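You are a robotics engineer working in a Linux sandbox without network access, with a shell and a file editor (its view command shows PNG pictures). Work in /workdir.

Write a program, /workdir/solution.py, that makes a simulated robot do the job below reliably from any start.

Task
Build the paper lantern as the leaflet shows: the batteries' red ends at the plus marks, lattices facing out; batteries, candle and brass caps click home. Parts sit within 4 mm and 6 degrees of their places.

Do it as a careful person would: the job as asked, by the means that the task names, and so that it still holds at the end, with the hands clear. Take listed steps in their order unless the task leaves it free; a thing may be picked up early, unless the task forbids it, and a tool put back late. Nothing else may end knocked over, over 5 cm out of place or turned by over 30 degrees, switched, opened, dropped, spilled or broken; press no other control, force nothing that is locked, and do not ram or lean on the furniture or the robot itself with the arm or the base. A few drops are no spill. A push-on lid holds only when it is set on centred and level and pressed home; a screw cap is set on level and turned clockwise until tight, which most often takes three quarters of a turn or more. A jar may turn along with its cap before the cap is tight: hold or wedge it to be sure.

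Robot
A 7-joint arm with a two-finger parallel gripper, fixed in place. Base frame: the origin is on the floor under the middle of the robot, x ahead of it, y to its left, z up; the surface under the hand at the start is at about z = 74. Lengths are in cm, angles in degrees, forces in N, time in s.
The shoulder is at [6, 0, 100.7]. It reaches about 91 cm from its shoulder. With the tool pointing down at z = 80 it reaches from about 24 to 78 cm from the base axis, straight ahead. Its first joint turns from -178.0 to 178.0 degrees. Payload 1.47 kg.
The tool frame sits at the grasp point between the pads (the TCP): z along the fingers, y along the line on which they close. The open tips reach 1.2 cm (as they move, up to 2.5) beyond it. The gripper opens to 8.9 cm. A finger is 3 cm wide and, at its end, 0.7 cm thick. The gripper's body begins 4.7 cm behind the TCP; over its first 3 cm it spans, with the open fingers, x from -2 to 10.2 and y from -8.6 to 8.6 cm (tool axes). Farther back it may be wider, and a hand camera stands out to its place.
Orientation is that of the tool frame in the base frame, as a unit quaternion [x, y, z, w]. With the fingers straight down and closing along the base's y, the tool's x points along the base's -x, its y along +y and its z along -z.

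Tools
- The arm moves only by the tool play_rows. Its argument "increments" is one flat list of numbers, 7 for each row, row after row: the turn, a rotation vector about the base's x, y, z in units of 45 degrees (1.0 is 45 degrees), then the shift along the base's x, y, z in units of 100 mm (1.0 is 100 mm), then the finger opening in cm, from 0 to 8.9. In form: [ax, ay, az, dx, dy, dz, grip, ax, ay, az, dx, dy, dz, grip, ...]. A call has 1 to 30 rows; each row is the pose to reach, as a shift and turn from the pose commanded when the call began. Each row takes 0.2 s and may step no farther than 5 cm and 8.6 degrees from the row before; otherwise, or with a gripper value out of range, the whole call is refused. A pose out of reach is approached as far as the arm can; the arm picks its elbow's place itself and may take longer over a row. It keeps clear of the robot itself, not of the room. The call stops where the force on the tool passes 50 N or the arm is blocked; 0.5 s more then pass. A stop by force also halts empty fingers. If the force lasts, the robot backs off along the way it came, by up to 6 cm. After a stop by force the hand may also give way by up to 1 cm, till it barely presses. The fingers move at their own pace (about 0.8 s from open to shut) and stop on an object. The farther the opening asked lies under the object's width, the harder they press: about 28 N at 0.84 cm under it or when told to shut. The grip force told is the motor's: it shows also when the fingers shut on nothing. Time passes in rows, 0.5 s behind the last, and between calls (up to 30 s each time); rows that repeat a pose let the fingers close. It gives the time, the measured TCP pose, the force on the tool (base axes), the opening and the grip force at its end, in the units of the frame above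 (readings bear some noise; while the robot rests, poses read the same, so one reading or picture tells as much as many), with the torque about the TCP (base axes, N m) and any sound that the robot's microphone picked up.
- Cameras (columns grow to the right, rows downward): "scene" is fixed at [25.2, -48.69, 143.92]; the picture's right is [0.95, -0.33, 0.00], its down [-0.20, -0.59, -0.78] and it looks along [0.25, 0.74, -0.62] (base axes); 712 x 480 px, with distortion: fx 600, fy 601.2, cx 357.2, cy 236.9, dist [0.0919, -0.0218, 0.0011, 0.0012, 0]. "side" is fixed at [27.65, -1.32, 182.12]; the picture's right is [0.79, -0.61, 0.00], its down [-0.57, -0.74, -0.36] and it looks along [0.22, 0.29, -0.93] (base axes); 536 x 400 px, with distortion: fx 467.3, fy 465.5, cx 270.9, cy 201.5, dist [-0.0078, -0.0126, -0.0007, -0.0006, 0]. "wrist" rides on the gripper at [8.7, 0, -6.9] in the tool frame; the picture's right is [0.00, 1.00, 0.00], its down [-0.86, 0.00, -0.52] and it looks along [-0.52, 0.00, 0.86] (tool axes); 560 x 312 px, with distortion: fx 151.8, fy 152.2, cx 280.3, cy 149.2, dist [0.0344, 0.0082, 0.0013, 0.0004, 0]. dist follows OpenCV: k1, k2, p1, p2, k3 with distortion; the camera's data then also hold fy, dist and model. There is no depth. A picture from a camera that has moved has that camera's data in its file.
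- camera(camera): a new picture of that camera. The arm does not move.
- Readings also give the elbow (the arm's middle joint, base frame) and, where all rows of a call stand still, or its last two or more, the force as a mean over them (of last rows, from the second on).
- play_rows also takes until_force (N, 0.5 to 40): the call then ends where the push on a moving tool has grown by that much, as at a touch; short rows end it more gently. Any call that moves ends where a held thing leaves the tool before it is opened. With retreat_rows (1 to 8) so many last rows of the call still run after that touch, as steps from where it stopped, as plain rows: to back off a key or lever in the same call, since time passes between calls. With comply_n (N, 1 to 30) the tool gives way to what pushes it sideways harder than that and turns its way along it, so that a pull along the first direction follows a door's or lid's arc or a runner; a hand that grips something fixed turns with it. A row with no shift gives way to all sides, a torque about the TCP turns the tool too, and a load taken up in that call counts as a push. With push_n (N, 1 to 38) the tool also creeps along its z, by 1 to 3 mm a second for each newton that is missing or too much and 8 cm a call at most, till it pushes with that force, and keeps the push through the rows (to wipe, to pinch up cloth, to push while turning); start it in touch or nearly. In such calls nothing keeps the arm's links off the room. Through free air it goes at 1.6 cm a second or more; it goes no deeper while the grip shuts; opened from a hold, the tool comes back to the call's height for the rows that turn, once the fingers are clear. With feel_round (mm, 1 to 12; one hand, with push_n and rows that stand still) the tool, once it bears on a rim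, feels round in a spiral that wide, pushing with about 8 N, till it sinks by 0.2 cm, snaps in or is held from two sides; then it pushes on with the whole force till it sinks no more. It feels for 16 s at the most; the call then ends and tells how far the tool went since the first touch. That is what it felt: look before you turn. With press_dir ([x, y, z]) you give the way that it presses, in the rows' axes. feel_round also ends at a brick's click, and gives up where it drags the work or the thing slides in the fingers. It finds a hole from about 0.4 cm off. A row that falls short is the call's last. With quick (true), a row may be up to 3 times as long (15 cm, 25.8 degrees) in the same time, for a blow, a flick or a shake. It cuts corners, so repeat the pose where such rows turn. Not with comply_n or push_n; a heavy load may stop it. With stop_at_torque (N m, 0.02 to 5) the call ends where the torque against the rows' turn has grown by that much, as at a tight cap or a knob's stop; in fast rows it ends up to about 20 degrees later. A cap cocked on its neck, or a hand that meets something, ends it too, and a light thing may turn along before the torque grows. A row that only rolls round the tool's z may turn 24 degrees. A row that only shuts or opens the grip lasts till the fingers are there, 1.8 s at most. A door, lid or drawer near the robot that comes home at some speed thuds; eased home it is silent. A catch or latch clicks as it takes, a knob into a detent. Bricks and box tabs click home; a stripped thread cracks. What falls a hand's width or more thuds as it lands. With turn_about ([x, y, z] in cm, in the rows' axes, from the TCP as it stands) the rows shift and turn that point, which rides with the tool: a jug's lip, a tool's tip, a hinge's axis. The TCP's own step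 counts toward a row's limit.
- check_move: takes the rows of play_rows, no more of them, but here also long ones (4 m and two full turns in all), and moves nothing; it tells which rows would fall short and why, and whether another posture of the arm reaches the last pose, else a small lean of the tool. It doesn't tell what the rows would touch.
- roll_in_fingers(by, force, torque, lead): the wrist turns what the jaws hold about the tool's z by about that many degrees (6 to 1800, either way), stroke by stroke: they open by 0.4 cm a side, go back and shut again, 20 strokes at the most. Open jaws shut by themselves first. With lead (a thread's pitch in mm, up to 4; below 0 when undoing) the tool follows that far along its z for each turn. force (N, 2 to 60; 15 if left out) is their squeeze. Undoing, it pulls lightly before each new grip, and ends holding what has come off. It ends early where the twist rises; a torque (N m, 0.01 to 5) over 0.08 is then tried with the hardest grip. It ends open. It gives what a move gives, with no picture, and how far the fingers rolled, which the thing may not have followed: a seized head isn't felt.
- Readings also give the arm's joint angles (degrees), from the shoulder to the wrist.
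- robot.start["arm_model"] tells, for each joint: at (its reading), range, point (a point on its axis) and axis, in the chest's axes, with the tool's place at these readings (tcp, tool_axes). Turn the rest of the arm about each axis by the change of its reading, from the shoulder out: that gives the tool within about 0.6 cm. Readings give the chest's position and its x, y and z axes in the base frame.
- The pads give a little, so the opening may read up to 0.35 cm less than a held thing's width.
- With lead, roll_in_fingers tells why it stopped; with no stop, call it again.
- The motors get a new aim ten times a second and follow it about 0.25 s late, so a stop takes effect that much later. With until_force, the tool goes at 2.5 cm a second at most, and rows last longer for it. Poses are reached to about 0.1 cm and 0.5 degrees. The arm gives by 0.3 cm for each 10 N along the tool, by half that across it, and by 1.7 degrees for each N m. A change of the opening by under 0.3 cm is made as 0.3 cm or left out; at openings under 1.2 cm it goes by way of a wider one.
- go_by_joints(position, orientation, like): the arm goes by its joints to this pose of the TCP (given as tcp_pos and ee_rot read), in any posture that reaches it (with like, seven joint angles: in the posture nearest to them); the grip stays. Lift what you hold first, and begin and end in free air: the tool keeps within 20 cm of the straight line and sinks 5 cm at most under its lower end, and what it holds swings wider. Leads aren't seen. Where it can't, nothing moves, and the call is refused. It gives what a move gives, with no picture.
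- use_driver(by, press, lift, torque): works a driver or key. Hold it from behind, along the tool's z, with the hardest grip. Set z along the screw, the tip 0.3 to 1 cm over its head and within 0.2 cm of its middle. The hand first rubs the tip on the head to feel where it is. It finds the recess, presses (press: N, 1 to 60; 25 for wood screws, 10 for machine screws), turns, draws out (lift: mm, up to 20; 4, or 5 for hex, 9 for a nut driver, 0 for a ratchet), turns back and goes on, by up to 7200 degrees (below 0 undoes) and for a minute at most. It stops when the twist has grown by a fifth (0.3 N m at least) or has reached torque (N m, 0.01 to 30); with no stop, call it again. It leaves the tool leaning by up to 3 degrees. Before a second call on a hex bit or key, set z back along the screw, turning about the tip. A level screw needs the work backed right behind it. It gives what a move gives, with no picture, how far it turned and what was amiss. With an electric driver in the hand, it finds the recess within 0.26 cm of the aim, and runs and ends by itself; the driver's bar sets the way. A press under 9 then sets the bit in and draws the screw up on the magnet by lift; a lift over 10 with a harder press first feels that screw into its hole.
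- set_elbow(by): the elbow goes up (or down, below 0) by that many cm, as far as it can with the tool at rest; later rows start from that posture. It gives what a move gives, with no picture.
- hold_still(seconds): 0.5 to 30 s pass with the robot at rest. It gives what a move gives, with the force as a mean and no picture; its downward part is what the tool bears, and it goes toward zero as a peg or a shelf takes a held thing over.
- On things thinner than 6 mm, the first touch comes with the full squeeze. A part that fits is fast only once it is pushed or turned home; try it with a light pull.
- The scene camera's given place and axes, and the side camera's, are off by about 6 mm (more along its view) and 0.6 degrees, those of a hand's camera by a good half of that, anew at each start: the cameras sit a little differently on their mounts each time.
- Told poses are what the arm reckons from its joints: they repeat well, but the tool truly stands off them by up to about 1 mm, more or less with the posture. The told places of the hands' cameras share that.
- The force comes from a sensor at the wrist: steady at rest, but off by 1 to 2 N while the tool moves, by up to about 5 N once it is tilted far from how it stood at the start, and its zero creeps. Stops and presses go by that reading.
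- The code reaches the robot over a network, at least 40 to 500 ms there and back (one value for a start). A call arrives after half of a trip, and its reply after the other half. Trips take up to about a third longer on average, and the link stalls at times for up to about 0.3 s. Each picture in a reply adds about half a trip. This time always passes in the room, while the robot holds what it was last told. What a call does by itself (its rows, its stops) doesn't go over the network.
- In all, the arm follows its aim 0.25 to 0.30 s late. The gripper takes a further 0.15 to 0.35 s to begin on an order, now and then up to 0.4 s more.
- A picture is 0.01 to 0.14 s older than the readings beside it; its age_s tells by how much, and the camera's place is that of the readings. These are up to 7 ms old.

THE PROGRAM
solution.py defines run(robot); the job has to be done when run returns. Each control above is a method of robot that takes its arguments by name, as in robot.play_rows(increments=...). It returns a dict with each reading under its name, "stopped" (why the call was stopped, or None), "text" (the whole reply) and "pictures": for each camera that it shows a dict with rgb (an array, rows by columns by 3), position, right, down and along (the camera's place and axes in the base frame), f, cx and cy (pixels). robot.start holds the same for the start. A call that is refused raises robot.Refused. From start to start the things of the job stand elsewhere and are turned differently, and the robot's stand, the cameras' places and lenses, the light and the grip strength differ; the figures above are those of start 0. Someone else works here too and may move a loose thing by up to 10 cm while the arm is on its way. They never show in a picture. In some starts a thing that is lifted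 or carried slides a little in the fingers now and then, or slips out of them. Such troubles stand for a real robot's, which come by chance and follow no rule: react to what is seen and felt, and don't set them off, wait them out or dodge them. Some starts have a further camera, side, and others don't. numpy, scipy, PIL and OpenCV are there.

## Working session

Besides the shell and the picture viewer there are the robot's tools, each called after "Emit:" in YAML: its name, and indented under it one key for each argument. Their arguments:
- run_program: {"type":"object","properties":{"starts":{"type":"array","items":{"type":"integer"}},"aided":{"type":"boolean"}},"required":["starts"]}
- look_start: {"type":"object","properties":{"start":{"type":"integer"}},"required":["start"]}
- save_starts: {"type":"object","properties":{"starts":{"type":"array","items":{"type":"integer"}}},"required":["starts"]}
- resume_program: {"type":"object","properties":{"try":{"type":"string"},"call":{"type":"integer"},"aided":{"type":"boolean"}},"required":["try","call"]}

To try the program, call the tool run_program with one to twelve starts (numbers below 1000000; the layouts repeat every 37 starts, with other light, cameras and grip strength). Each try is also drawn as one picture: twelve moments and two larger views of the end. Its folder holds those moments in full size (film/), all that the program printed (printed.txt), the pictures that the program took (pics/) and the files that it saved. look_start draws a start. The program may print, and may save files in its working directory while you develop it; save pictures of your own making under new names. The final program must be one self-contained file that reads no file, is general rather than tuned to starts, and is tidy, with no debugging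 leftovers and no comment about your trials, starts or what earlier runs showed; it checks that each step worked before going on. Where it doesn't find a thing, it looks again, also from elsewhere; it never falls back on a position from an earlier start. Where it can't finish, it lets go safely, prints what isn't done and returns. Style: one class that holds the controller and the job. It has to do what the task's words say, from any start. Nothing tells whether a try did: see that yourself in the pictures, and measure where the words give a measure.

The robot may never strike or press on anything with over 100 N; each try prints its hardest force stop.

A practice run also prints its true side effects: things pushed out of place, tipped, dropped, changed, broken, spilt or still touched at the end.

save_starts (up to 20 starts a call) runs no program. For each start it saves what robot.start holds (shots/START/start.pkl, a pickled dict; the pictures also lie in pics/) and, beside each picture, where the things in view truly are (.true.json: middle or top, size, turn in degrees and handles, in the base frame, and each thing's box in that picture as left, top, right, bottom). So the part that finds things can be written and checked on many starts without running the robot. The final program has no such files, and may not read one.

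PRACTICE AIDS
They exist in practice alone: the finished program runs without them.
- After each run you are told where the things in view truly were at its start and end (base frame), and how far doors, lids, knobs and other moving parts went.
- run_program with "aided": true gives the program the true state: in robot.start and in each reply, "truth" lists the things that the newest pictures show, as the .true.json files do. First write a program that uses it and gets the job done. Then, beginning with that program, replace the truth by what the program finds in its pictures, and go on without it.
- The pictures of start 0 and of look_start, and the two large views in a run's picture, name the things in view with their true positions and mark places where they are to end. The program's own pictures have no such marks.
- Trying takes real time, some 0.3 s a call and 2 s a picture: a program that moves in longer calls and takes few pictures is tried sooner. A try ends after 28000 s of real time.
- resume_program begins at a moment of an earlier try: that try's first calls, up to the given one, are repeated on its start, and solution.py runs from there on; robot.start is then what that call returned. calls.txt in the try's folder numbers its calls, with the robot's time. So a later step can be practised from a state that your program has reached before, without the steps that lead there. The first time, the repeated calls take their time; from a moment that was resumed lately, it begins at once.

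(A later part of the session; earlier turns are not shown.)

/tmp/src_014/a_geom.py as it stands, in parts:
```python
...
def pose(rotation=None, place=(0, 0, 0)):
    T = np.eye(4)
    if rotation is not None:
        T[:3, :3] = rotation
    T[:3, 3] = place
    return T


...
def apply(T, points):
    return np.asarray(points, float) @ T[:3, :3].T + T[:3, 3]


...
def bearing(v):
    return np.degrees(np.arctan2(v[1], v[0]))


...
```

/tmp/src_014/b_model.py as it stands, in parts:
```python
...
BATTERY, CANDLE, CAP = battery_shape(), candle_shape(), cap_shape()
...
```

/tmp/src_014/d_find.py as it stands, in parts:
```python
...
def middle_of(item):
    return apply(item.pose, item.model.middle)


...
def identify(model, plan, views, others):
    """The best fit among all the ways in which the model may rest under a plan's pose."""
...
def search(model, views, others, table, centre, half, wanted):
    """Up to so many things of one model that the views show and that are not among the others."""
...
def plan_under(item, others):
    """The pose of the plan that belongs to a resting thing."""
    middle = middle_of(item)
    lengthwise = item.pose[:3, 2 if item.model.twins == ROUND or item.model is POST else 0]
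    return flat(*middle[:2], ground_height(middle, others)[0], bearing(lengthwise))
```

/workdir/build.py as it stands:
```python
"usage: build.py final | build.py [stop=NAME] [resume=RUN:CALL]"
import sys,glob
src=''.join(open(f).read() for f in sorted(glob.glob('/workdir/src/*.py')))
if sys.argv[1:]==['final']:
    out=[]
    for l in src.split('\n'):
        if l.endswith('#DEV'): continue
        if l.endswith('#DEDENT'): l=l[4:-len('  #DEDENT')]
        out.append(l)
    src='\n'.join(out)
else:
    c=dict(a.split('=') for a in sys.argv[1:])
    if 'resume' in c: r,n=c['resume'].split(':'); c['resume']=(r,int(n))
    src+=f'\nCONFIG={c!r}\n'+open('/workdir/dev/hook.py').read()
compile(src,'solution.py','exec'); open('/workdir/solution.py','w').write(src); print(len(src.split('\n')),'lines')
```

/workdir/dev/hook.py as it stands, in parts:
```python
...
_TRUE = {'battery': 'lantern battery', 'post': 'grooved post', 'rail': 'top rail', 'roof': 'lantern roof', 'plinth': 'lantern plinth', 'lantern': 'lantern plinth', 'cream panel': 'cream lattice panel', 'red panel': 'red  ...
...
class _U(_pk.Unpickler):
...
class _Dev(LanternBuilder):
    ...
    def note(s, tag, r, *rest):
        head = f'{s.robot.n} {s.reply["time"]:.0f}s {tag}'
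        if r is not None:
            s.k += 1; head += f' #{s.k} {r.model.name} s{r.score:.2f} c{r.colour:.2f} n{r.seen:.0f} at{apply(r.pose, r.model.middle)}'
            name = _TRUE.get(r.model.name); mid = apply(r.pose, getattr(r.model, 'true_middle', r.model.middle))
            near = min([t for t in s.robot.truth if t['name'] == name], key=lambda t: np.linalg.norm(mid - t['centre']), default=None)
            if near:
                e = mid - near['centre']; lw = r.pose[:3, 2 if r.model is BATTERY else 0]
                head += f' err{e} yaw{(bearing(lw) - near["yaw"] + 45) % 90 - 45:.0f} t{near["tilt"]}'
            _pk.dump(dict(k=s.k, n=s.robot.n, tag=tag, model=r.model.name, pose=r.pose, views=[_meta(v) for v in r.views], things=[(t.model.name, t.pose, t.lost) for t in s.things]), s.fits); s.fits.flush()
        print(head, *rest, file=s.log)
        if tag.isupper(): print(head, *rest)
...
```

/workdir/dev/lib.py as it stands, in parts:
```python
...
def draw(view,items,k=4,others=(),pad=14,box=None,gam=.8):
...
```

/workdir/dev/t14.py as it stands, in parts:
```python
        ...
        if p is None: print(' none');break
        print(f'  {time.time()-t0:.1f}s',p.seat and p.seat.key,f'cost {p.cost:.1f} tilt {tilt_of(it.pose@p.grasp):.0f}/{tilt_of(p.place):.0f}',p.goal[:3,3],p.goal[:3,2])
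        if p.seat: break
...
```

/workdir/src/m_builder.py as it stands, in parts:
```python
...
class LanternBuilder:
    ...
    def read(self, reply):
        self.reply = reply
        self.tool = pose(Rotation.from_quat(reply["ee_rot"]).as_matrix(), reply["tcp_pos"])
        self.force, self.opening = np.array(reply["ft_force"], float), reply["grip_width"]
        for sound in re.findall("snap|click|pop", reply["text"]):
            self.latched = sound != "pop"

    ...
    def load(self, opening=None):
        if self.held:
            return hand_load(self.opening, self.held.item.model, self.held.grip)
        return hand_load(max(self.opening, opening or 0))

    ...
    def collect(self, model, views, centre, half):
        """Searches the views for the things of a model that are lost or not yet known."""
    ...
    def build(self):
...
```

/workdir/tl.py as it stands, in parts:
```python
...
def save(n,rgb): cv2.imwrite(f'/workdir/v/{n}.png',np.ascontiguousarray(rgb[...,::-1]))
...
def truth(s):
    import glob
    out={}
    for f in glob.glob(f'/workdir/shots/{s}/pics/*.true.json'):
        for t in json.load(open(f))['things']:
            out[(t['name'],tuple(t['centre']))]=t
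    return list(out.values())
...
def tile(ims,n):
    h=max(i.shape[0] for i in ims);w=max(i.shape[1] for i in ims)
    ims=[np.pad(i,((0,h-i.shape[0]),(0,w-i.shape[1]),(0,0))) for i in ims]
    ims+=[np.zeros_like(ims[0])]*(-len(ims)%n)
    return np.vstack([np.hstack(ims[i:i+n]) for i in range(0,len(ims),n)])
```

Emit:
run_program:
  starts: [2,3,4,6,20,26,27,33,7,8,9,10]
  aided: true

```text
start 2: the program ran to its end; ended at 135 s after 77 calls; force stops 0; side effects: none; picture: runs/016_start2/film.png
truly, at the start (base frame, cm): lantern plinth middle [36.8, -15.9, 76.0], turned 148.0 degrees; grooved post middle [44.9, -33.6, 83.0], turned -90.0 degrees; grooved post middle [44.9, -40.1, 83.0], turned -90.0 degrees; grooved post middle [44.9, -46.6, 83.0], turned -90.0 degrees; grooved post middle [44.8, -53.1, 83.0], turned -90.0 degrees; cream lattice panel middle [43.4, 21.7, 80.7], turned -89.0 degrees; red lattice panel middle [43.7, 7.3, 80.7], turned -89.0 degrees; cream lattice panel middle [50.4, 21.8, 80.7], turned -89.0 degrees; red lattice panel middle [50.7, 7.4, 80.7], turned -89.0 degrees; top rail middle [24.5, -37.9, 75.4], turned -90.0 degrees; top rail middle [29.5, -37.9, 75.4], turned -90.0 degrees; top rail middle [34.5, -37.9, 75.4], turned -90.0 degrees; top rail middle [39.5, -37.9, 75.4], turned -90.0 degrees; lantern roof middle [33.2, 7.3, 77.1], turned -89.0 degrees; lantern battery middle [25.1, -60.4, 74.7], turned -179.0 degrees; lantern battery middle [30.1, -53.1, 75.9], turned -90.0 degrees
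truly, at the end (base frame, cm): lantern plinth middle [36.8, -15.9, 76.0], turned 148.0 degrees; grooved post middle [44.9, -33.6, 83.0], turned -90.0 degrees; grooved post middle [44.9, -40.1, 83.0], turned -90.0 degrees; grooved post middle [44.9, -46.6, 83.0], turned -90.0 degrees; grooved post middle [44.8, -53.1, 83.0], turned -90.0 degrees; cream lattice panel middle [43.4, 21.7, 80.7], turned -89.0 degrees; red lattice panel middle [43.7, 7.3, 80.7], turned -89.0 degrees; cream lattice panel middle [50.4, 21.8, 80.7], turned -89.0 degrees; red lattice panel middle [50.7, 7.4, 80.7], turned -89.0 degrees; top rail middle [24.5, -37.9, 75.4], turned -90.0 degrees; top rail middle [29.5, -37.9, 75.4], turned -90.0 degrees; top rail middle [34.5, -37.9, 75.4], turned -90.0 degrees; top rail middle [39.5, -37.9, 75.4], turned -90.0 degrees; lantern roof middle [33.2, 7.3, 77.1], turned -89.0 degrees; lantern battery middle [25.1, -60.4, 74.7], turned -179.0 degrees; lantern battery middle [30.1, -53.1, 75.9], turned -90.0 degrees
77 135s TROUBLE the arm did not get where it was sent

start 3: the program ran to its end; ended at 189 s after 104 calls; force stops 0; side effects: none; picture: runs/016_start3/film.png
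truly, at the start (base frame, cm): lantern plinth middle [53.0, 27.7, 76.0], turned 44.0 degrees; grooved post middle [72.6, 16.9, 83.0], turned -51.0 degrees; grooved post middle [76.6, 11.9, 83.0], turned -51.0 degrees; grooved post middle [80.7, 6.8, 83.0], turned -51.0 degrees; grooved post middle [84.8, 1.7, 83.0], turned -51.0 degrees; cream lattice panel middle [22.6, 57.8, 80.7], turned -49.0 degrees; red lattice panel middle [32.0, 46.9, 80.7], turned -49.0 degrees; cream lattice panel middle [27.9, 62.4, 80.7], turned -49.0 degrees; red lattice panel middle [37.3, 51.4, 80.7], turned -49.0 degrees; top rail middle [60.0, -4.7, 75.1], turned 130.0 degrees; top rail middle [63.2, 4.0, 75.4], turned -51.0 degrees; top rail middle [67.2, 7.1, 75.4], turned -51.0 degrees; top rail middle [71.1, 10.2, 75.4], turned -51.0 degrees; lantern roof middle [27.7, 32.3, 77.0], turned -26.0 degrees; lantern battery middle [72.3, -6.2, 75.9], turned 123.0 degrees; lantern battery middle [54.6, 9.8, 75.3], turned -47.0 degrees
truly, at the end (base frame, cm): lantern plinth middle [53.0, 27.7, 76.0], turned 44.0 degrees; grooved post middle [72.6, 16.9, 83.0], turned -51.0 degrees; grooved post middle [76.6, 11.9, 83.0], turned -51.0 degrees; grooved post middle [80.7, 6.8, 83.0], turned -51.0 degrees; grooved post middle [84.8, 1.7, 83.0], turned -51.0 degrees; cream lattice panel middle [22.6, 57.8, 80.7], turned -49.0 degrees; red lattice panel middle [32.0, 46.9, 80.7], turned -49.0 degrees; cream lattice panel middle [27.9, 62.4, 80.7], turned -49.0 degrees; red lattice panel middle [37.3, 51.4, 80.7], turned -49.0 degrees; top rail middle [60.0, -4.7, 75.1], turned 130.0 degrees; top rail middle [63.2, 4.0, 75.4], turned -51.0 degrees; top rail middle [67.2, 7.1, 75.4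], turned -51.0 degrees; top rail middle [71.1, 10.2, 75.4], turned -51.0 degrees; lantern roof middle [27.7, 32.3, 77.0], turned -26.0 degrees; lantern battery middle [72.3, -6.2, 75.9], turned 123.0 degrees; lantern battery middle [54.6, 9.8, 75.3], turned -47.0 degrees

start 4: the program ran to its end; ended at 164 s after 100 calls; force stops 0; side effects: none; picture: runs/016_start4/film.png
truly, at the start (base frame, cm): lantern plinth middle [46.2, -14.2, 76.0], turned 92.0 degrees; grooved post middle [54.5, -31.3, 83.0], turned -93.0 degrees; grooved post middle [54.3, -37.8, 83.0], turned -93.0 degrees; grooved post middle [54.0, -44.3, 83.0], turned -93.0 degrees; grooved post middle [53.7, -50.8, 83.0], turned -93.0 degrees; cream lattice panel middle [46.2, 29.2, 80.7], turned -93.0 degrees; red lattice panel middle [45.4, 14.8, 80.7], turned -93.0 degrees; cream lattice panel middle [53.2, 28.8, 80.7], turned -93.0 degrees; red lattice panel middle [52.4, 14.4, 80.7], turned -93.0 degrees; top rail middle [34.0, -34.7, 75.4], turned -93.0 degrees; top rail middle [39.0, -34.9, 75.4], turned -93.0 degrees; top rail middle [44.0, -35.2, 75.4], turned -93.0 degrees; top rail middle [49.0, -35.4, 75.4], turned -93.0 degrees; lantern roof middle [34.9, 10.4, 77.1], turned -161.0 degrees; lantern battery middle [30.0, -52.1, 75.3], turned 9.0 degrees; lantern battery middle [40.0, -55.3, 75.3], turned -87.0 degrees
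truly, at the end (base frame, cm): lantern plinth middle [46.2, -14.2, 76.0], turned 92.0 degrees; grooved post middle [54.5, -31.3, 83.0], turned -93.0 degrees; grooved post middle [54.3, -37.8, 83.0], turned -93.0 degrees; grooved post middle [54.0, -44.3, 83.0], turned -93.0 degrees; grooved post middle [53.7, -50.8, 83.0], turned -93.0 degrees; cream lattice panel middle [46.2, 29.2, 80.7], turned -93.0 degrees; red lattice panel middle [45.4, 14.8, 80.7], turned -93.0 degrees; cream lattice panel middle [53.2, 28.8, 80.7], turned -93.0 degrees; red lattice panel middle [52.4, 14.4, 80.7], turned -93.0 degrees; top rail middle [34.0, -34.7, 75.4], turned -93.0 degrees; top rail middle [39.0, -34.9, 75.4], turned -93.0 degrees; top rail middle [44.0, -35.2, 75.4], turned -93.0 degrees; top rail middle [49.0, -35.4, 75.4], turned -93.0 degrees; lantern roof middle [34.9, 10.4, 77.1], turned -161.0 degrees; lantern battery middle [30.0, -52.1, 75.3], turned 9.0 degrees; lantern battery middle [40.0, -55.3, 75.3], turned -87.0 degrees

start 6: the program ran to its end; ended at 166 s after 102 calls; force stops 0; side effects: none; picture: runs/016_start6/film.png
truly, at the start (base frame, cm): lantern plinth middle [38.1, -2.4, 76.0], turned -33.0 degrees; grooved post middle [49.6, -26.7, 83.0], turned -95.0 degrees; grooved post middle [49.0, -33.2, 83.0], turned -95.0 degrees; grooved post middle [48.4, -39.6, 83.0], turned -95.0 degrees; grooved post middle [47.7, -46.1, 83.0], turned -95.0 degrees; cream lattice panel middle [42.4, 32.6, 80.7], turned -92.0 degrees; red lattice panel middle [41.8, 18.2, 80.7], turned -92.0 degrees; cream lattice panel middle [49.4, 32.3, 80.7], turned -92.0 degrees; red lattice panel middle [48.8, 17.9, 80.7], turned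 -92.0 degrees; top rail middle [23.2, -21.0, 74.6], turned -84.0 degrees; top rail middle [33.9, -29.5, 75.4], turned -95.0 degrees; top rail middle [38.8, -30.0, 75.4], turned -95.0 degrees; top rail middle [43.8, -30.5, 75.4], turned -95.0 degrees; lantern roof middle [27.9, 20.2, 77.1], turned -90.0 degrees; lantern battery middle [31.0, -48.1, 75.5], turned -43.0 degrees; lantern battery middle [29.4, -38.0, 75.5], turned 80.0 degrees
truly, at the end (base frame, cm): lantern plinth middle [38.1, -2.4, 76.0], turned -33.0 degrees; grooved post middle [49.6, -26.7, 83.0], turned -95.0 degrees; grooved post middle [49.0, -33.2, 83.0], turned -95.0 degrees; grooved post middle [48.4, -39.6, 83.0], turned -95.0 degrees; grooved post middle [47.7, -46.1, 83.0], turned -95.0 degrees; cream lattice panel middle [42.4, 32.6, 80.7], turned -92.0 degrees; red lattice panel middle [41.8, 18.2, 80.7], turned -92.0 degrees; cream lattice panel middle [49.4, 32.3, 80.7], turned -92.0 degrees; red lattice panel middle [48.8, 17.9, 80.7], turned -92.0 degrees; top rail middle [23.2, -21.0, 74.6], turned -84.0 degrees; top rail middle [33.9, -29.5, 75.4], turned -95.0 degrees; top rail middle [38.8, -30.0, 75.4], turned -95.0 degrees; top rail middle [43.8, -30.5, 75.4], turned -95.0 degrees; lantern roof middle [27.9, 20.2, 77.1], turned -90.0 degrees; lantern battery middle [31.0, -48.1, 75.5], turned -43.0 degrees; lantern battery middle [29.4, -38.0, 75.5], turned 80.0 degrees

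start 20: the program ran to its end; ended at 206 s after 102 calls; force stops 0; side effects: none; picture: runs/016_start20/film.png
truly, at the start (base frame, cm): lantern plinth middle [46.5, -4.5, 76.0], turned -166.0 degrees; grooved post middle [52.9, -24.3, 83.0], turned -87.0 degrees; grooved post middle [53.3, -30.7, 83.0], turned -87.0 degrees; grooved post middle [53.6, -37.2, 83.0], turned -87.0 degrees; grooved post middle [53.9, -43.7, 83.0], turned -87.0 degrees; cream lattice panel middle [47.6, 29.9, 80.7], turned -95.0 degrees; red lattice panel middle [46.4, 15.5, 80.7], turned -95.0 degrees; cream lattice panel middle [54.6, 29.3, 80.7], turned -95.0 degrees; red lattice panel middle [53.4, 15.0, 80.7], turned -95.0 degrees; top rail middle [31.1, -18.9, 75.3], turned 103.0 degrees; top rail middle [37.8, -29.3, 75.4], turned -87.0 degrees; top rail middle [42.8, -29.0, 75.4], turned -87.0 degrees; top rail middle [47.8, -28.8, 75.4], turned -87.0 degrees; lantern roof middle [37.5, 15.1, 77.1], turned -75.0 degrees; lantern battery middle [25.2, -51.4, 74.7], turned -60.0 degrees; lantern battery middle [48.0, -53.4, 74.7], turned -116.0 degrees
truly, at the end (base frame, cm): lantern plinth middle [46.5, -4.5, 76.0], turned -166.0 degrees; grooved post middle [52.9, -24.3, 83.0], turned -87.0 degrees; grooved post middle [53.3, -30.7, 83.0], turned -87.0 degrees; grooved post middle [53.6, -37.2, 83.0], turned -87.0 degrees; grooved post middle [53.9, -43.7, 83.0], turned -87.0 degrees; cream lattice panel middle [47.6, 29.9, 80.7], turned -95.0 degrees; red lattice panel middle [46.4, 15.5, 80.7], turned -95.0 degrees; cream lattice panel middle [54.6, 29.3, 80.7], turned -95.0 degrees; red lattice panel middle [53.4, 15.0, 80.7], turned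 -95.0 degrees; top rail middle [31.1, -18.9, 75.3], turned 103.0 degrees; top rail middle [37.8, -29.3, 75.4], turned -87.0 degrees; top rail middle [42.8, -29.0, 75.4], turned -87.0 degrees; top rail middle [47.8, -28.8, 75.4], turned -87.0 degrees; lantern roof middle [37.5, 15.1, 77.1], turned -75.0 degrees; lantern battery middle [25.2, -51.4, 74.7], turned -60.0 degrees; lantern battery middle [48.0, -53.4, 74.7], turned -116.0 degrees

start 26: the program ran to its end; ended at 168 s after 101 calls; force stops 0; side effects: none; picture: runs/016_start26/film.png
truly, at the start (base frame, cm): lantern plinth middle [60.3, -9.0, 76.0], turned -13.0 degrees; grooved post middle [67.3, -28.3, 83.0], turned -93.0 degrees; grooved post middle [67.0, -34.8, 83.0], turned -93.0 degrees; grooved post middle [66.7, -41.3, 83.0], turned -93.0 degrees; grooved post middle [66.4, -47.7, 83.0], turned -93.0 degrees; cream lattice panel middle [61.5, 27.6, 80.7], turned -81.0 degrees; red lattice panel middle [63.8, 13.4, 80.7], turned -81.0 degrees; cream lattice panel middle [68.4, 28.7, 80.7], turned -81.0 degrees; red lattice panel middle [70.7, 14.5, 80.7], turned -81.0 degrees; top rail middle [46.7, -31.7, 75.4], turned -93.0 degrees; top rail middle [51.8, -29.3, 75.4], turned 99.0 degrees; top rail middle [56.7, -32.1, 75.4], turned -93.0 degrees; top rail middle [61.7, -32.3, 75.4], turned -93.0 degrees; lantern roof middle [53.3, 10.1, 77.1], turned 147.0 degrees; lantern battery middle [58.6, -53.2, 74.7], turned -17.0 degrees; lantern battery middle [48.0, -51.0, 75.5], turned -107.0 degrees
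truly, at the end (base frame, cm): lantern plinth middle [60.3, -9.0, 76.0], turned -13.0 degrees; grooved post middle [67.3, -28.3, 83.0], turned -93.0 degrees; grooved post middle [67.0, -34.8, 83.0], turned -93.0 degrees; grooved post middle [66.7, -41.3, 83.0], turned -93.0 degrees; grooved post middle [66.4, -47.7, 83.0], turned -93.0 degrees; cream lattice panel middle [61.5, 27.6, 80.7], turned -81.0 degrees; red lattice panel middle [63.8, 13.4, 80.7], turned -81.0 degrees; cream lattice panel middle [68.4, 28.7, 80.7], turned -81.0 degrees; red lattice panel middle [70.7, 14.5, 80.7], turned -81.0 degrees; top rail middle [46.7, -31.7, 75.4], turned -93.0 degrees; top rail middle [51.8, -29.3, 75.4], turned 99.0 degrees; top rail middle [56.7, -32.1, 75.4], turned -93.0 degrees; top rail middle [61.7, -32.3, 75.4], turned -93.0 degrees; lantern roof middle [53.3, 10.1, 77.1], turned 147.0 degrees; lantern battery middle [58.6, -53.2, 74.7], turned -17.0 degrees; lantern battery middle [48.0, -51.0, 75.5], turned -107.0 degrees

start 27: the program ran to its end; ended at 198 s after 105 calls; force stops 0; side effects: none; picture: runs/016_start27/film.png
truly, at the start (base frame, cm): lantern plinth middle [45.4, 0.6, 76.0], turned -88.0 degrees; grooved post middle [49.6, -17.4, 83.0], turned -90.0 degrees; grooved post middle [49.6, -23.9, 83.0], turned -90.0 degrees; grooved post middle [49.6, -30.4, 83.0], turned -90.0 degrees; grooved post middle [49.6, -36.9, 83.0], turned -90.0 degrees; cream lattice panel middle [39.7, 37.4, 80.7], turned -85.0 degrees; red lattice panel middle [40.9, 23.1, 80.7], turned -85.0 degrees; cream lattice panel middle [46.7, 38.0, 80.7], turned -85.0 degrees; red lattice panel middle [47.9, 23.7, 80.7], turned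 -85.0 degrees; top rail middle [29.2, -21.7, 75.4], turned -90.0 degrees; top rail middle [34.2, -21.7, 75.4], turned -90.0 degrees; top rail middle [39.2, -21.7, 75.4], turned -90.0 degrees; top rail middle [44.2, -21.7, 75.4], turned -90.0 degrees; lantern roof middle [30.2, 25.7, 77.1], turned -95.0 degrees; lantern battery middle [27.0, -37.0, 75.5], turned -100.0 degrees; lantern battery middle [44.2, -33.5, 75.5], turned -137.0 degrees
truly, at the end (base frame, cm): lantern plinth middle [45.4, 0.6, 76.0], turned -88.0 degrees; grooved post middle [49.6, -17.4, 83.0], turned -90.0 degrees; grooved post middle [49.6, -23.9, 83.0], turned -90.0 degrees; grooved post middle [49.6, -30.4, 83.0], turned -90.0 degrees; grooved post middle [49.6, -36.9, 83.0], turned -90.0 degrees; cream lattice panel middle [39.7, 37.4, 80.7], turned -85.0 degrees; red lattice panel middle [40.9, 23.1, 80.7], turned -85.0 degrees; cream lattice panel middle [46.7, 38.0, 80.7], turned -85.0 degrees; red lattice panel middle [47.9, 23.7, 80.7], turned -85.0 degrees; top rail middle [29.2, -21.7, 75.4], turned -90.0 degrees; top rail middle [34.2, -21.7, 75.4], turned -90.0 degrees; top rail middle [39.2, -21.7, 75.4], turned -90.0 degrees; top rail middle [44.2, -21.7, 75.4], turned -90.0 degrees; lantern roof middle [30.2, 25.7, 77.1], turned -95.0 degrees; lantern battery middle [27.0, -37.0, 75.5], turned -100.0 degrees; lantern battery middle [44.2, -33.5, 75.5], turned -137.0 degrees

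start 33: the program ran to its end; ended at 145 s after 99 calls; force stops 0; side effects: none; picture: runs/016_start33/film.png
truly, at the start (base frame, cm): lantern plinth middle [39.5, 44.0, 76.0], turned -69.0 degrees; grooved post middle [61.1, 28.0, 83.0], turned -38.0 degrees; grooved post middle [66.2, 24.0, 83.0], turned -38.0 degrees; grooved post middle [71.4, 20.0, 83.0], turned -38.0 degrees; grooved post middle [76.5, 16.0, 83.0], turned -38.0 degrees; cream lattice panel middle [12.4, 67.2, 80.7], turned -45.0 degrees; red lattice panel middle [22.6, 57.0, 80.7], turned -45.0 degrees; cream lattice panel middle [17.4, 72.1, 80.7], turned -45.0 degrees; red lattice panel middle [27.6, 62.0, 80.7], turned -45.0 degrees; top rail middle [52.0, 9.2, 75.4], turned -38.0 degrees; top rail middle [55.1, 13.1, 75.4], turned -38.0 degrees; top rail middle [58.1, 17.1, 75.4], turned -38.0 degrees; top rail middle [61.2, 21.1, 75.4], turned -38.0 degrees; lantern roof middle [18.6, 48.7, 77.1], turned -45.0 degrees; lantern battery middle [63.2, -0.8, 75.7], turned 55.0 degrees; lantern battery middle [85.1, 10.6, 74.7], turned -80.0 degrees
truly, at the end (base frame, cm): lantern plinth middle [39.5, 44.0, 76.0], turned -69.0 degrees; grooved post middle [61.1, 28.0, 83.0], turned -38.0 degrees; grooved post middle [66.2, 24.0, 83.0], turned -38.0 degrees; grooved post middle [71.4, 20.0, 83.0], turned -38.0 degrees; grooved post middle [76.5, 16.0, 83.0], turned -38.0 degrees; cream lattice panel middle [12.4, 67.2, 80.7], turned -45.0 degrees; red lattice panel middle [22.6, 57.0, 80.7], turned -45.0 degrees; cream lattice panel middle [17.4, 72.1, 80.7], turned -45.0 degrees; red lattice panel middle [27.6, 62.0, 80.7], turned -45.0 degrees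; top rail middle [52.0, 9.2, 75.4], turned -38.0 degrees; top rail middle [55.1, 13.1, 75.4], turned -38.0 degrees; top rail middle [58.1, 17.1, 75.4], turned -38.0 degrees; top rail middle [61.2, 21.1, 75.4], turned -38.0 degrees; lantern roof middle [18.6, 48.7, 77.1], turned -45.0 degrees; lantern battery middle [63.2, -0.8, 75.7], turned 55.0 degrees; lantern battery middle [85.1, 10.6, 74.7], turned -80.0 degrees

start 7: the program ran to its end; ended at 188 s after 99 calls; force stops 0; side effects: none; picture: runs/016_start7/film.png
truly, at the start (base frame, cm): lantern plinth middle [42.8, 41.5, 76.0], turned -43.0 degrees; grooved post middle [59.0, 29.9, 83.0], turned -53.0 degrees; grooved post middle [62.9, 24.7, 83.0], turned -53.0 degrees; grooved post middle [66.8, 19.5, 83.0], turned -53.0 degrees; grooved post middle [70.7, 14.3, 83.0], turned -53.0 degrees; cream lattice panel middle [9.4, 68.2, 80.7], turned -38.0 degrees; red lattice panel middle [20.8, 59.4, 80.7], turned -38.0 degrees; cream lattice panel middle [13.7, 73.8, 80.7], turned -38.0 degrees; red lattice panel middle [25.1, 64.9, 80.7], turned -38.0 degrees; top rail middle [40.1, 20.1, 75.4], turned -40.0 degrees; top rail middle [49.3, 17.2, 75.4], turned -53.0 degrees; top rail middle [53.3, 20.2, 75.4], turned -53.0 degrees; top rail middle [57.3, 23.2, 75.4], turned -53.0 degrees; lantern roof middle [20.1, 46.9, 77.1], turned 147.0 degrees; lantern battery middle [57.2, 3.7, 75.9], turned -140.0 degrees; lantern battery middle [68.4, 1.9, 74.7], turned -110.0 degrees
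truly, at the end (base frame, cm): lantern plinth middle [42.8, 41.5, 76.0], turned -43.0 degrees; grooved post middle [59.0, 29.9, 83.0], turned -53.0 degrees; grooved post middle [62.9, 24.7, 83.0], turned -53.0 degrees; grooved post middle [66.8, 19.5, 83.0], turned -53.0 degrees; grooved post middle [70.7, 14.3, 83.0], turned -53.0 degrees; cream lattice panel middle [9.4, 68.2, 80.7], turned -38.0 degrees; red lattice panel middle [20.8, 59.4, 80.7], turned -38.0 degrees; cream lattice panel middle [13.7, 73.8, 80.7], turned -38.0 degrees; red lattice panel middle [25.1, 64.9, 80.7], turned -38.0 degrees; top rail middle [40.1, 20.1, 75.4], turned -40.0 degrees; top rail middle [49.3, 17.2, 75.4], turned -53.0 degrees; top rail middle [53.3, 20.2, 75.4], turned -53.0 degrees; top rail middle [57.3, 23.2, 75.4], turned -53.0 degrees; lantern roof middle [20.1, 46.9, 77.1], turned 147.0 degrees; lantern battery middle [57.2, 3.7, 75.9], turned -140.0 degrees; lantern battery middle [68.4, 1.9, 74.7], turned -110.0 degrees

start 8: the program ran to its end; ended at 234 s after 102 calls; force stops 0; side effects: none; picture: runs/016_start8/film.png
truly, at the start (base frame, cm): lantern plinth middle [40.7, -11.5, 76.0], turned 102.0 degrees; grooved post middle [47.9, -28.2, 83.0], turned -87.0 degrees; grooved post middle [48.3, -34.7, 83.0], turned -87.0 degrees; grooved post middle [48.6, -41.2, 83.0], turned -87.0 degrees; grooved post middle [48.9, -47.6, 83.0], turned -87.0 degrees; cream lattice panel middle [40.3, 29.4, 80.7], turned -87.0 degrees; red lattice panel middle [41.0, 15.1, 80.7], turned -87.0 degrees; cream lattice panel middle [47.3, 29.8, 80.7], turned -87.0 degrees; red lattice panel middle [48.0, 15.4, 80.7], turned -87.0 degrees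; top rail middle [27.7, -26.1, 75.4], turned 96.0 degrees; top rail middle [32.8, -33.3, 75.4], turned -87.0 degrees; top rail middle [37.8, -33.0, 75.4], turned -87.0 degrees; top rail middle [42.7, -32.7, 75.4], turned -87.0 degrees; lantern roof middle [32.8, 7.0, 77.1], turned -170.0 degrees; lantern battery middle [41.4, -53.9, 75.2], turned 74.0 degrees; lantern battery middle [24.6, -39.8, 75.2], turned -159.0 degrees
truly, at the end (base frame, cm): lantern plinth middle [40.7, -11.5, 76.0], turned 102.0 degrees; grooved post middle [47.9, -28.2, 83.0], turned -87.0 degrees; grooved post middle [48.3, -34.7, 83.0], turned -87.0 degrees; grooved post middle [48.6, -41.2, 83.0], turned -87.0 degrees; grooved post middle [48.9, -47.6, 83.0], turned -87.0 degrees; cream lattice panel middle [40.3, 29.4, 80.7], turned -87.0 degrees; red lattice panel middle [41.0, 15.1, 80.7], turned -87.0 degrees; cream lattice panel middle [47.3, 29.8, 80.7], turned -87.0 degrees; red lattice panel middle [48.0, 15.4, 80.7], turned -87.0 degrees; top rail middle [27.7, -26.1, 75.4], turned 96.0 degrees; top rail middle [32.8, -33.3, 75.4], turned -87.0 degrees; top rail middle [37.8, -33.0, 75.4], turned -87.0 degrees; top rail middle [42.7, -32.7, 75.4], turned -87.0 degrees; lantern roof middle [32.8, 7.0, 77.1], turned -170.0 degrees; lantern battery middle [41.4, -53.9, 75.2], turned 74.0 degrees; lantern battery middle [24.6, -39.8, 75.2], turned -159.0 degrees

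start 9: the program ran to its end; ended at 177 s after 99 calls; force stops 0; side effects: none; picture: runs/016_start9/film.png
truly, at the start (base frame, cm): lantern plinth middle [35.4, 23.3, 76.0], turned 129.0 degrees; grooved post middle [62.1, 20.3, 83.0], turned -44.0 degrees; grooved post middle [66.8, 15.8, 83.0], turned -44.0 degrees; grooved post middle [71.5, 11.3, 83.0], turned -44.0 degrees; grooved post middle [76.2, 6.8, 83.0], turned -44.0 degrees; cream lattice panel middle [15.2, 58.0, 80.7], turned -43.0 degrees; red lattice panel middle [25.7, 48.1, 80.7], turned -43.0 degrees; cream lattice panel middle [20.0, 63.1, 80.7], turned -43.0 degrees; red lattice panel middle [30.5, 53.2, 80.7], turned -43.0 degrees; top rail middle [45.9, 5.9, 75.4], turned 152.0 degrees; top rail middle [54.6, 6.2, 75.4], turned -44.0 degrees; top rail middle [58.0, 9.9, 75.4], turned -44.0 degrees; top rail middle [61.5, 13.5, 75.4], turned -44.0 degrees; lantern roof middle [21.1, 37.2, 77.1], turned 138.0 degrees; lantern battery middle [79.9, -5.6, 74.7], turned -147.0 degrees; lantern battery middle [66.0, -3.8, 75.9], turned -44.0 degrees
truly, at the end (base frame, cm): lantern plinth middle [35.4, 23.3, 76.0], turned 129.0 degrees; grooved post middle [62.1, 20.3, 83.0], turned -44.0 degrees; grooved post middle [66.8, 15.8, 83.0], turned -44.0 degrees; grooved post middle [71.5, 11.3, 83.0], turned -44.0 degrees; grooved post middle [76.2, 6.8, 83.0], turned -44.0 degrees; cream lattice panel middle [15.2, 58.0, 80.7], turned -43.0 degrees; red lattice panel middle [25.7, 48.1, 80.7], turned -43.0 degrees; cream lattice panel middle [20.0, 63.1, 80.7], turned -43.0 degrees; red lattice panel middle [30.5, 53.2, 80.7], turned -43.0 degrees; top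 rail middle [45.9, 5.9, 75.4], turned 152.0 degrees; top rail middle [54.6, 6.2, 75.4], turned -44.0 degrees; top rail middle [58.0, 9.9, 75.4], turned -44.0 degrees; top rail middle [61.5, 13.5, 75.4], turned -44.0 degrees; lantern roof middle [21.1, 37.2, 77.1], turned 138.0 degrees; lantern battery middle [79.9, -5.6, 74.7], turned -147.0 degrees; lantern battery middle [66.0, -3.8, 75.9], turned -44.0 degrees

start 10: the program ran to its end; ended at 212 s after 116 calls; force stops 0; side effects: none; picture: runs/016_start10/film.png
truly, at the start (base frame, cm): lantern plinth middle [47.4, -0.9, 76.0], turned 179.0 degrees; grooved post middle [53.0, -18.8, 83.0], turned -88.0 degrees; grooved post middle [53.2, -25.3, 83.0], turned -88.0 degrees; grooved post middle [53.4, -31.8, 83.0], turned -88.0 degrees; grooved post middle [53.6, -38.3, 83.0], turned -88.0 degrees; cream lattice panel middle [45.7, 37.2, 80.7], turned -80.0 degrees; red lattice panel middle [48.2, 23.0, 80.7], turned -80.0 degrees; cream lattice panel middle [52.6, 38.4, 80.7], turned -80.0 degrees; red lattice panel middle [55.1, 24.3, 80.7], turned -80.0 degrees; top rail middle [32.7, -23.8, 75.4], turned -88.0 degrees; top rail middle [37.5, -25.5, 75.4], turned 84.0 degrees; top rail middle [42.7, -23.5, 75.4], turned -88.0 degrees; top rail middle [47.7, -23.3, 75.4], turned -88.0 degrees; lantern roof middle [36.3, 17.0, 77.1], turned 45.0 degrees; lantern battery middle [48.7, -34.6, 75.5], turned -176.0 degrees; lantern battery middle [36.5, -44.2, 75.3], turned 94.0 degrees
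truly, at the end (base frame, cm): lantern plinth middle [47.4, -0.9, 76.0], turned 179.0 degrees; grooved post middle [53.0, -18.8, 83.0], turned -88.0 degrees; grooved post middle [53.2, -25.3, 83.0], turned -88.0 degrees; grooved post middle [53.4, -31.8, 83.0], turned -88.0 degrees; grooved post middle [53.6, -38.3, 83.0], turned -88.0 degrees; cream lattice panel middle [45.7, 37.2, 80.7], turned -80.0 degrees; red lattice panel middle [48.2, 23.0, 80.7], turned -80.0 degrees; cream lattice panel middle [52.6, 38.4, 80.7], turned -80.0 degrees; red lattice panel middle [55.1, 24.3, 80.7], turned -80.0 degrees; top rail middle [32.7, -23.8, 75.4], turned -88.0 degrees; top rail middle [37.5, -25.5, 75.4], turned 84.0 degrees; top rail middle [42.7, -23.5, 75.4], turned -88.0 degrees; top rail middle [47.7, -23.3, 75.4], turned -88.0 degrees; lantern roof middle [36.3, 17.0, 77.1], turned 45.0 degrees; lantern battery middle [48.7, -34.6, 75.5], turned -176.0 degrees; lantern battery middle [36.5, -44.2, 75.3], turned 94.0 degrees
```

```bash
cd /workdir
tail -4 runs/016_start2/calls.log | cut -c1-400; grep -l "out of reach\|fell short\|stopped" runs/016*/calls.log; python - <<'E'
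import re,glob,numpy as np
for f in sorted(glob.glob('/workdir/runs/016*/calls.log')):
    J=np.array([eval(m.group(1)) for l in open(f) for m in [re.search(r'(\[-?\d+(?:, -?\d+){6}\])',l)] if m])
    print(f.split('/')[3],'min',J.min(0),'max',J.max(0),'last',J[-1])
E
grep -c found runs/016*/log.txt | tr '\n' ' '
```

```text
74 131.9 play_rows 8r g8.9  [33.96, 8.1, 87.21] F [0.2, 0.4, -0.3] T [-0.06, 0.03, 0.01] w 8.87 0.0 [110, 91, -109, 142, 60, 105, -82] 
75 None camera  {'camera': 'wrist'} None F None T None w None None [] 
76 133.8 play_rows 7r g8.9  [30.72, 17.25, 84.84] F [0.1, -0.1, -0.4] T [0.0, 0.02, 0.0] w 8.87 0.1 [121, 114, -113, 145, 77, 123, -76] out of reach, approached as far as the arm can: row 3 (row 3: the arm would meet the robot's body; short by 0.9 cm and 1.0 degrees)
77 134.6 play_rows 7r g8.9  [30.26, 17.89, 84.68] F [0.2, 0.1, -0.2] T [-0.02, 0.03, 0.0] w 8.87 0.1 [122, 116, -113, 146, 78, 125, -75] out of reach, approached as far as the arm can: row 1 (row 1: the arm would meet the robot's body; short by 0.9 cm and 1.0 degrees)
runs/016_start2/calls.log
016_start10 min [ -42  -45  -53   94  -34   19 -152] max [ 76  43  20 153  38  98 119] last [ 53  19   6 113 -14  60 -33]
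016_start2 min [ -32  -35 -122   61  -29   45 -152] max [122 116  11 157  90 125 112] last [ 122  116 -113  146   78  125  -75]
016_start20 min [ -58  -34  -59   66 -102    5 -123] max [ 52  54  31 159  62  85 154] last [ 23  21  30 118 -15  44 -83]
016_start26 min [ -96  -32   -6   63  -64   26 -102] max [ 22  55  72 131  26  92 114] last [-34  38  72 123 -46  54 -61]
016_start27 min [ -76  -40  -20   93   -7   19 -117] max [ 30  26 134 159  53  85 138] last [-53  -8 114 138  12  40 -87]
016_start3 min [ -27  -39  -38   50  -30   18 -160] max [ 80  57  50 145  26  93 109] last [ 51  29  37 108 -23  50 -92]
016_start33 min [ -41  -27  -18   65  -60   22 -148] max [ 85  59  65 129  18  85 114] last [ 62  40  47  96 -39  73 -18]
016_start4 min [ -85  -34  -60   74  -27   30 -139] max [ 69  55 140 160  53  90 107] last [-85   5 140 146  -5  38  98]
016_start6 min [-109  -44  -74   99  -42  -19 -122] max [ 62  33  60 177  57  98 126] last [ 16  23  51 121  -9  55  49]
016_start7 min [ -10  -34  -42   58  -30   -4 -118] max [107  54  28 146  34  84 111] last [ 93  26   0 105  19  52  74]
016_start8 min [ -91  -50  -48   80  -27   29 -119] max [ 36  46  81 164  56 100 132] last [ 25  -5  36 143  -9  52 -34]
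016_start9 min [  -6  -28  -52   48  -42   31 -131] max [ 75  58  62 150  49  84 104] last [ 75  17  29 123 -12  42 102]
runs/016_start10/log.txt:17 runs/016_start2/log.txt:13 runs/016_start20/log.txt:16 runs/016_start26/log.txt:16 runs/016_start27/log.txt:16 runs/016_start3/log.txt:16 runs/016_start33/log.txt:16 runs/016_start4/log.txt:16 runs/016_start6/log.txt:16 runs/016_start7/log.txt:16 runs/016_start8/log.txt:16 runs/016_start9/log.txt:16 
```

```bash
cd /workdir && cat > dev/bench.py <<'E'
exec(open('/workdir/dev/lib.py').read())
import json,time
STARTS=[2,3,4,6,7,8,9,10,20,26,27,33]
def cases(starts=STARTS,kinds=None):
    for s in starts:
        run=f'/workdir/runs/016_start{s}'; _U.cache.clear()
        things,table,out=_U(open(run+'/collect.pkl','rb')).load()
        tr={int(l.split(' ',1)[0]):json.loads(l.split(' ',1)[1]) for l in open(run+'/truth.log')}
        for t,vs in out:
            if len(vs)<3 or kinds and t.model.name not in kinds: continue
            n=int(vs[-1].path.split('/')[-1][:3]); c=[x for x in tr.get(n,[]) if x[0]==_TRUE.get(t.model.name)]
            c=min(c,key=lambda x:np.linalg.norm(middle_of(t)-x[1]),default=None)
            yield SimpleNamespace(s=s,item=t,views=vs,others=[o for o in things if o is not t],true=c,table=table)
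def err(model,T,c):
    if c is None: return None
    m=apply(T,model.middle); lw=T[:3,2 if model is BATTERY else 0]
    return np.r_[m-c[1],(bearing(lw)-c[2]+45)%90-45]
E
cat > dev/b1.py <<'E'
exec(open('/workdir/dev/bench.py').read())
ims=[]
for c in cases(kinds=sys.argv[1].split(',')):
    m=c.item.model; t0=time.time()
    r=identify(m,plan_under(c.item,c.others),c.views,c.others)
    print(c.s,m.name,f's{r.score:.2f} c{r.colour:.2f}',apply(r.pose,m.middle),f'up{r.pose[2,2]:.2f}','survey',err(m,c.item.pose,c.true) if c.true else apply(c.item.pose,m.middle)-apply(r.pose,m.middle),'now',err(m,r.pose,c.true),c.true and c.true[3],f'{time.time()-t0:.1f}s')
    for v in c.views[:2]:
        im=draw(v,[(m,r.pose)],190,c.others,pad=9); cv2.putText(im,str(c.s),(3,16),0,.55,(255,255,255),2); ims.append(im)
save('t1',tile(ims,8))
E
python dev/b1.py battery
```

```text
2 battery s0.66 c0.98 [ 25.1 -60.4  74.6] up-0.02 survey [ 0.09  0.09  0.17 -6.68] now [ 0.   -0.   -0.1  -0.01] 0 0.1s
2 battery s0.63 c1.00 [ 30.09 -53.08  75.69] up-0.00 survey [-0.02  0.15 -0.2   4.05] now [-0.01  0.02 -0.21 -0.1 ] 0 0.1s
3 battery s0.52 c0.82 [72.7  -6.69 75.82] up0.06 survey [ 0.32 -0.29 -0.13  0.29] now [ 0.4  -0.49 -0.08  1.59] 3 0.1s
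3 battery s0.52 c0.87 [54.6   9.89 75.18] up0.22 survey [-0.07 -0.   -0.27 -0.49] now [ 0.    0.09 -0.12 -0.21] 16 0.1s
4 battery s0.55 c0.94 [ 29.38 -52.13  75.03] up0.26 survey [-0.72 -0.17 -0.47 -5.85] now [-0.62 -0.03 -0.27  0.02] 15 0.1s
4 battery s0.71 c1.00 [ 39.82 -55.2   75.3 ] up-0.28 survey [-0.16 -0.01 -0.23 -0.43] now [-0.18  0.1  -0.   -0.23] 16 0.1s
6 battery s0.67 c1.00 [ 31.07 -48.16  75.49] up-0.01 survey [ 0.03 -0.01  0.21 -1.85] now [ 0.07 -0.06 -0.01  0.23] 0 0.1s
6 battery s0.69 c1.00 [ 29.48 -38.13  75.43] up-0.02 survey [-0.01 -0.32 -0.1  -0.57] now [ 0.08 -0.13 -0.07 -0.19] 0 0.1s
7 battery s0.83 c0.94 [68.39  2.01 74.67] up-0.01 survey [-0.09  0.2   0.01  0.84] now [-0.01  0.11 -0.03  0.02] 10 0.1s
7 battery s0.83 c1.00 [57.27  3.72 75.83] up-0.02 survey [ 0.03  0.06 -0.   -0.01] now [ 0.07  0.02 -0.07  0.7 ] 0 0.1s
8 battery s0.72 c1.00 [ 24.62 -39.82  75.26] up-0.25 survey [-0.01 -0.05  0.02 -0.37] now [ 0.02 -0.02  0.06 -0.34] 14 0.1s
8 battery s0.54 c0.93 [ 41.2  -54.46  75.11] up0.21 survey [-0.19 -0.7  -0.26 -4.26] now [-0.2  -0.56 -0.09 -0.26] 13 0.1s
9 battery s0.74 c1.00 [79.86 -5.76 74.76] up0.01 survey [-0.13  0.04  0.43  6.55] now [-0.04 -0.16  0.06 -0.15] 156 0.1s
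9 battery s0.60 c1.00 [65.95 -3.88 75.92] up-0.02 survey [-0.   -0.19 -0.22  1.01] now [-0.05 -0.08  0.02  0.26] 0 0.1s
10 battery s0.67 c1.00 [ 36.54 -44.24  75.18] up0.26 survey [ 0.11 -0.22 -0.3   0.11] now [ 0.04 -0.04 -0.12  1.05] 15 0.1s
10 battery s0.73 c0.98 [ 48.71 -34.61  75.53] up-0.05 survey [-0.07  0.1   0.06  1.41] now [ 0.01 -0.01  0.03  0.81] 0 0.1s
20 battery s0.71 c0.99 [ 25.13 -51.27  74.6 ] up-0.03 survey [ 0.    0.12  0.07 -3.48] now [-0.07  0.13 -0.1   0.03] 134 0.0s
20 battery s0.68 c1.00 [ 48.   -53.25  74.59] up0.03 survey [ 0.09  0.23 -0.06  0.86] now [-0.    0.15 -0.11  1.14] 26 0.0s
26 battery s0.68 c1.00 [ 47.95 -51.03  75.4 ] up-0.02 survey [-0.07 -0.3  -0.45  0.4 ] now [-0.05 -0.03 -0.1   0.87] 0 0.1s
26 battery s0.87 c1.00 [ 58.52 -53.22  74.34] up-0.10 survey [-0.11  0.09 -0.03 -1.36] now [-0.08 -0.02 -0.36  0.09] 0 0.1s
27 battery s0.45 c0.47 [ 26.77 -38.    75.24] up0.27 survey [-0.38 -1.06 -0.82  2.06] now [-0.23 -1.   -0.26  5.58] 0 0.1s
27 battery s0.79 c1.00 [ 44.28 -33.49  75.55] up0.00 survey [0.11 0.13 0.17 1.5 ] now [0.08 0.01 0.05 0.36] 0 0.1s
33 battery s0.73 c1.00 [63.18 -0.72 75.8 ] up0.16 survey [ 0.01  0.05 -0.06  1.85] now [-0.02  0.08  0.1   0.44] 9 0.1s
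33 battery s0.92 c1.00 [85.03 10.74 74.45] up-0.06 survey [ 0.07  0.19 -0.14 -1.06] now [-0.07  0.14 -0.25  0.4 ] 132 0.0s
```

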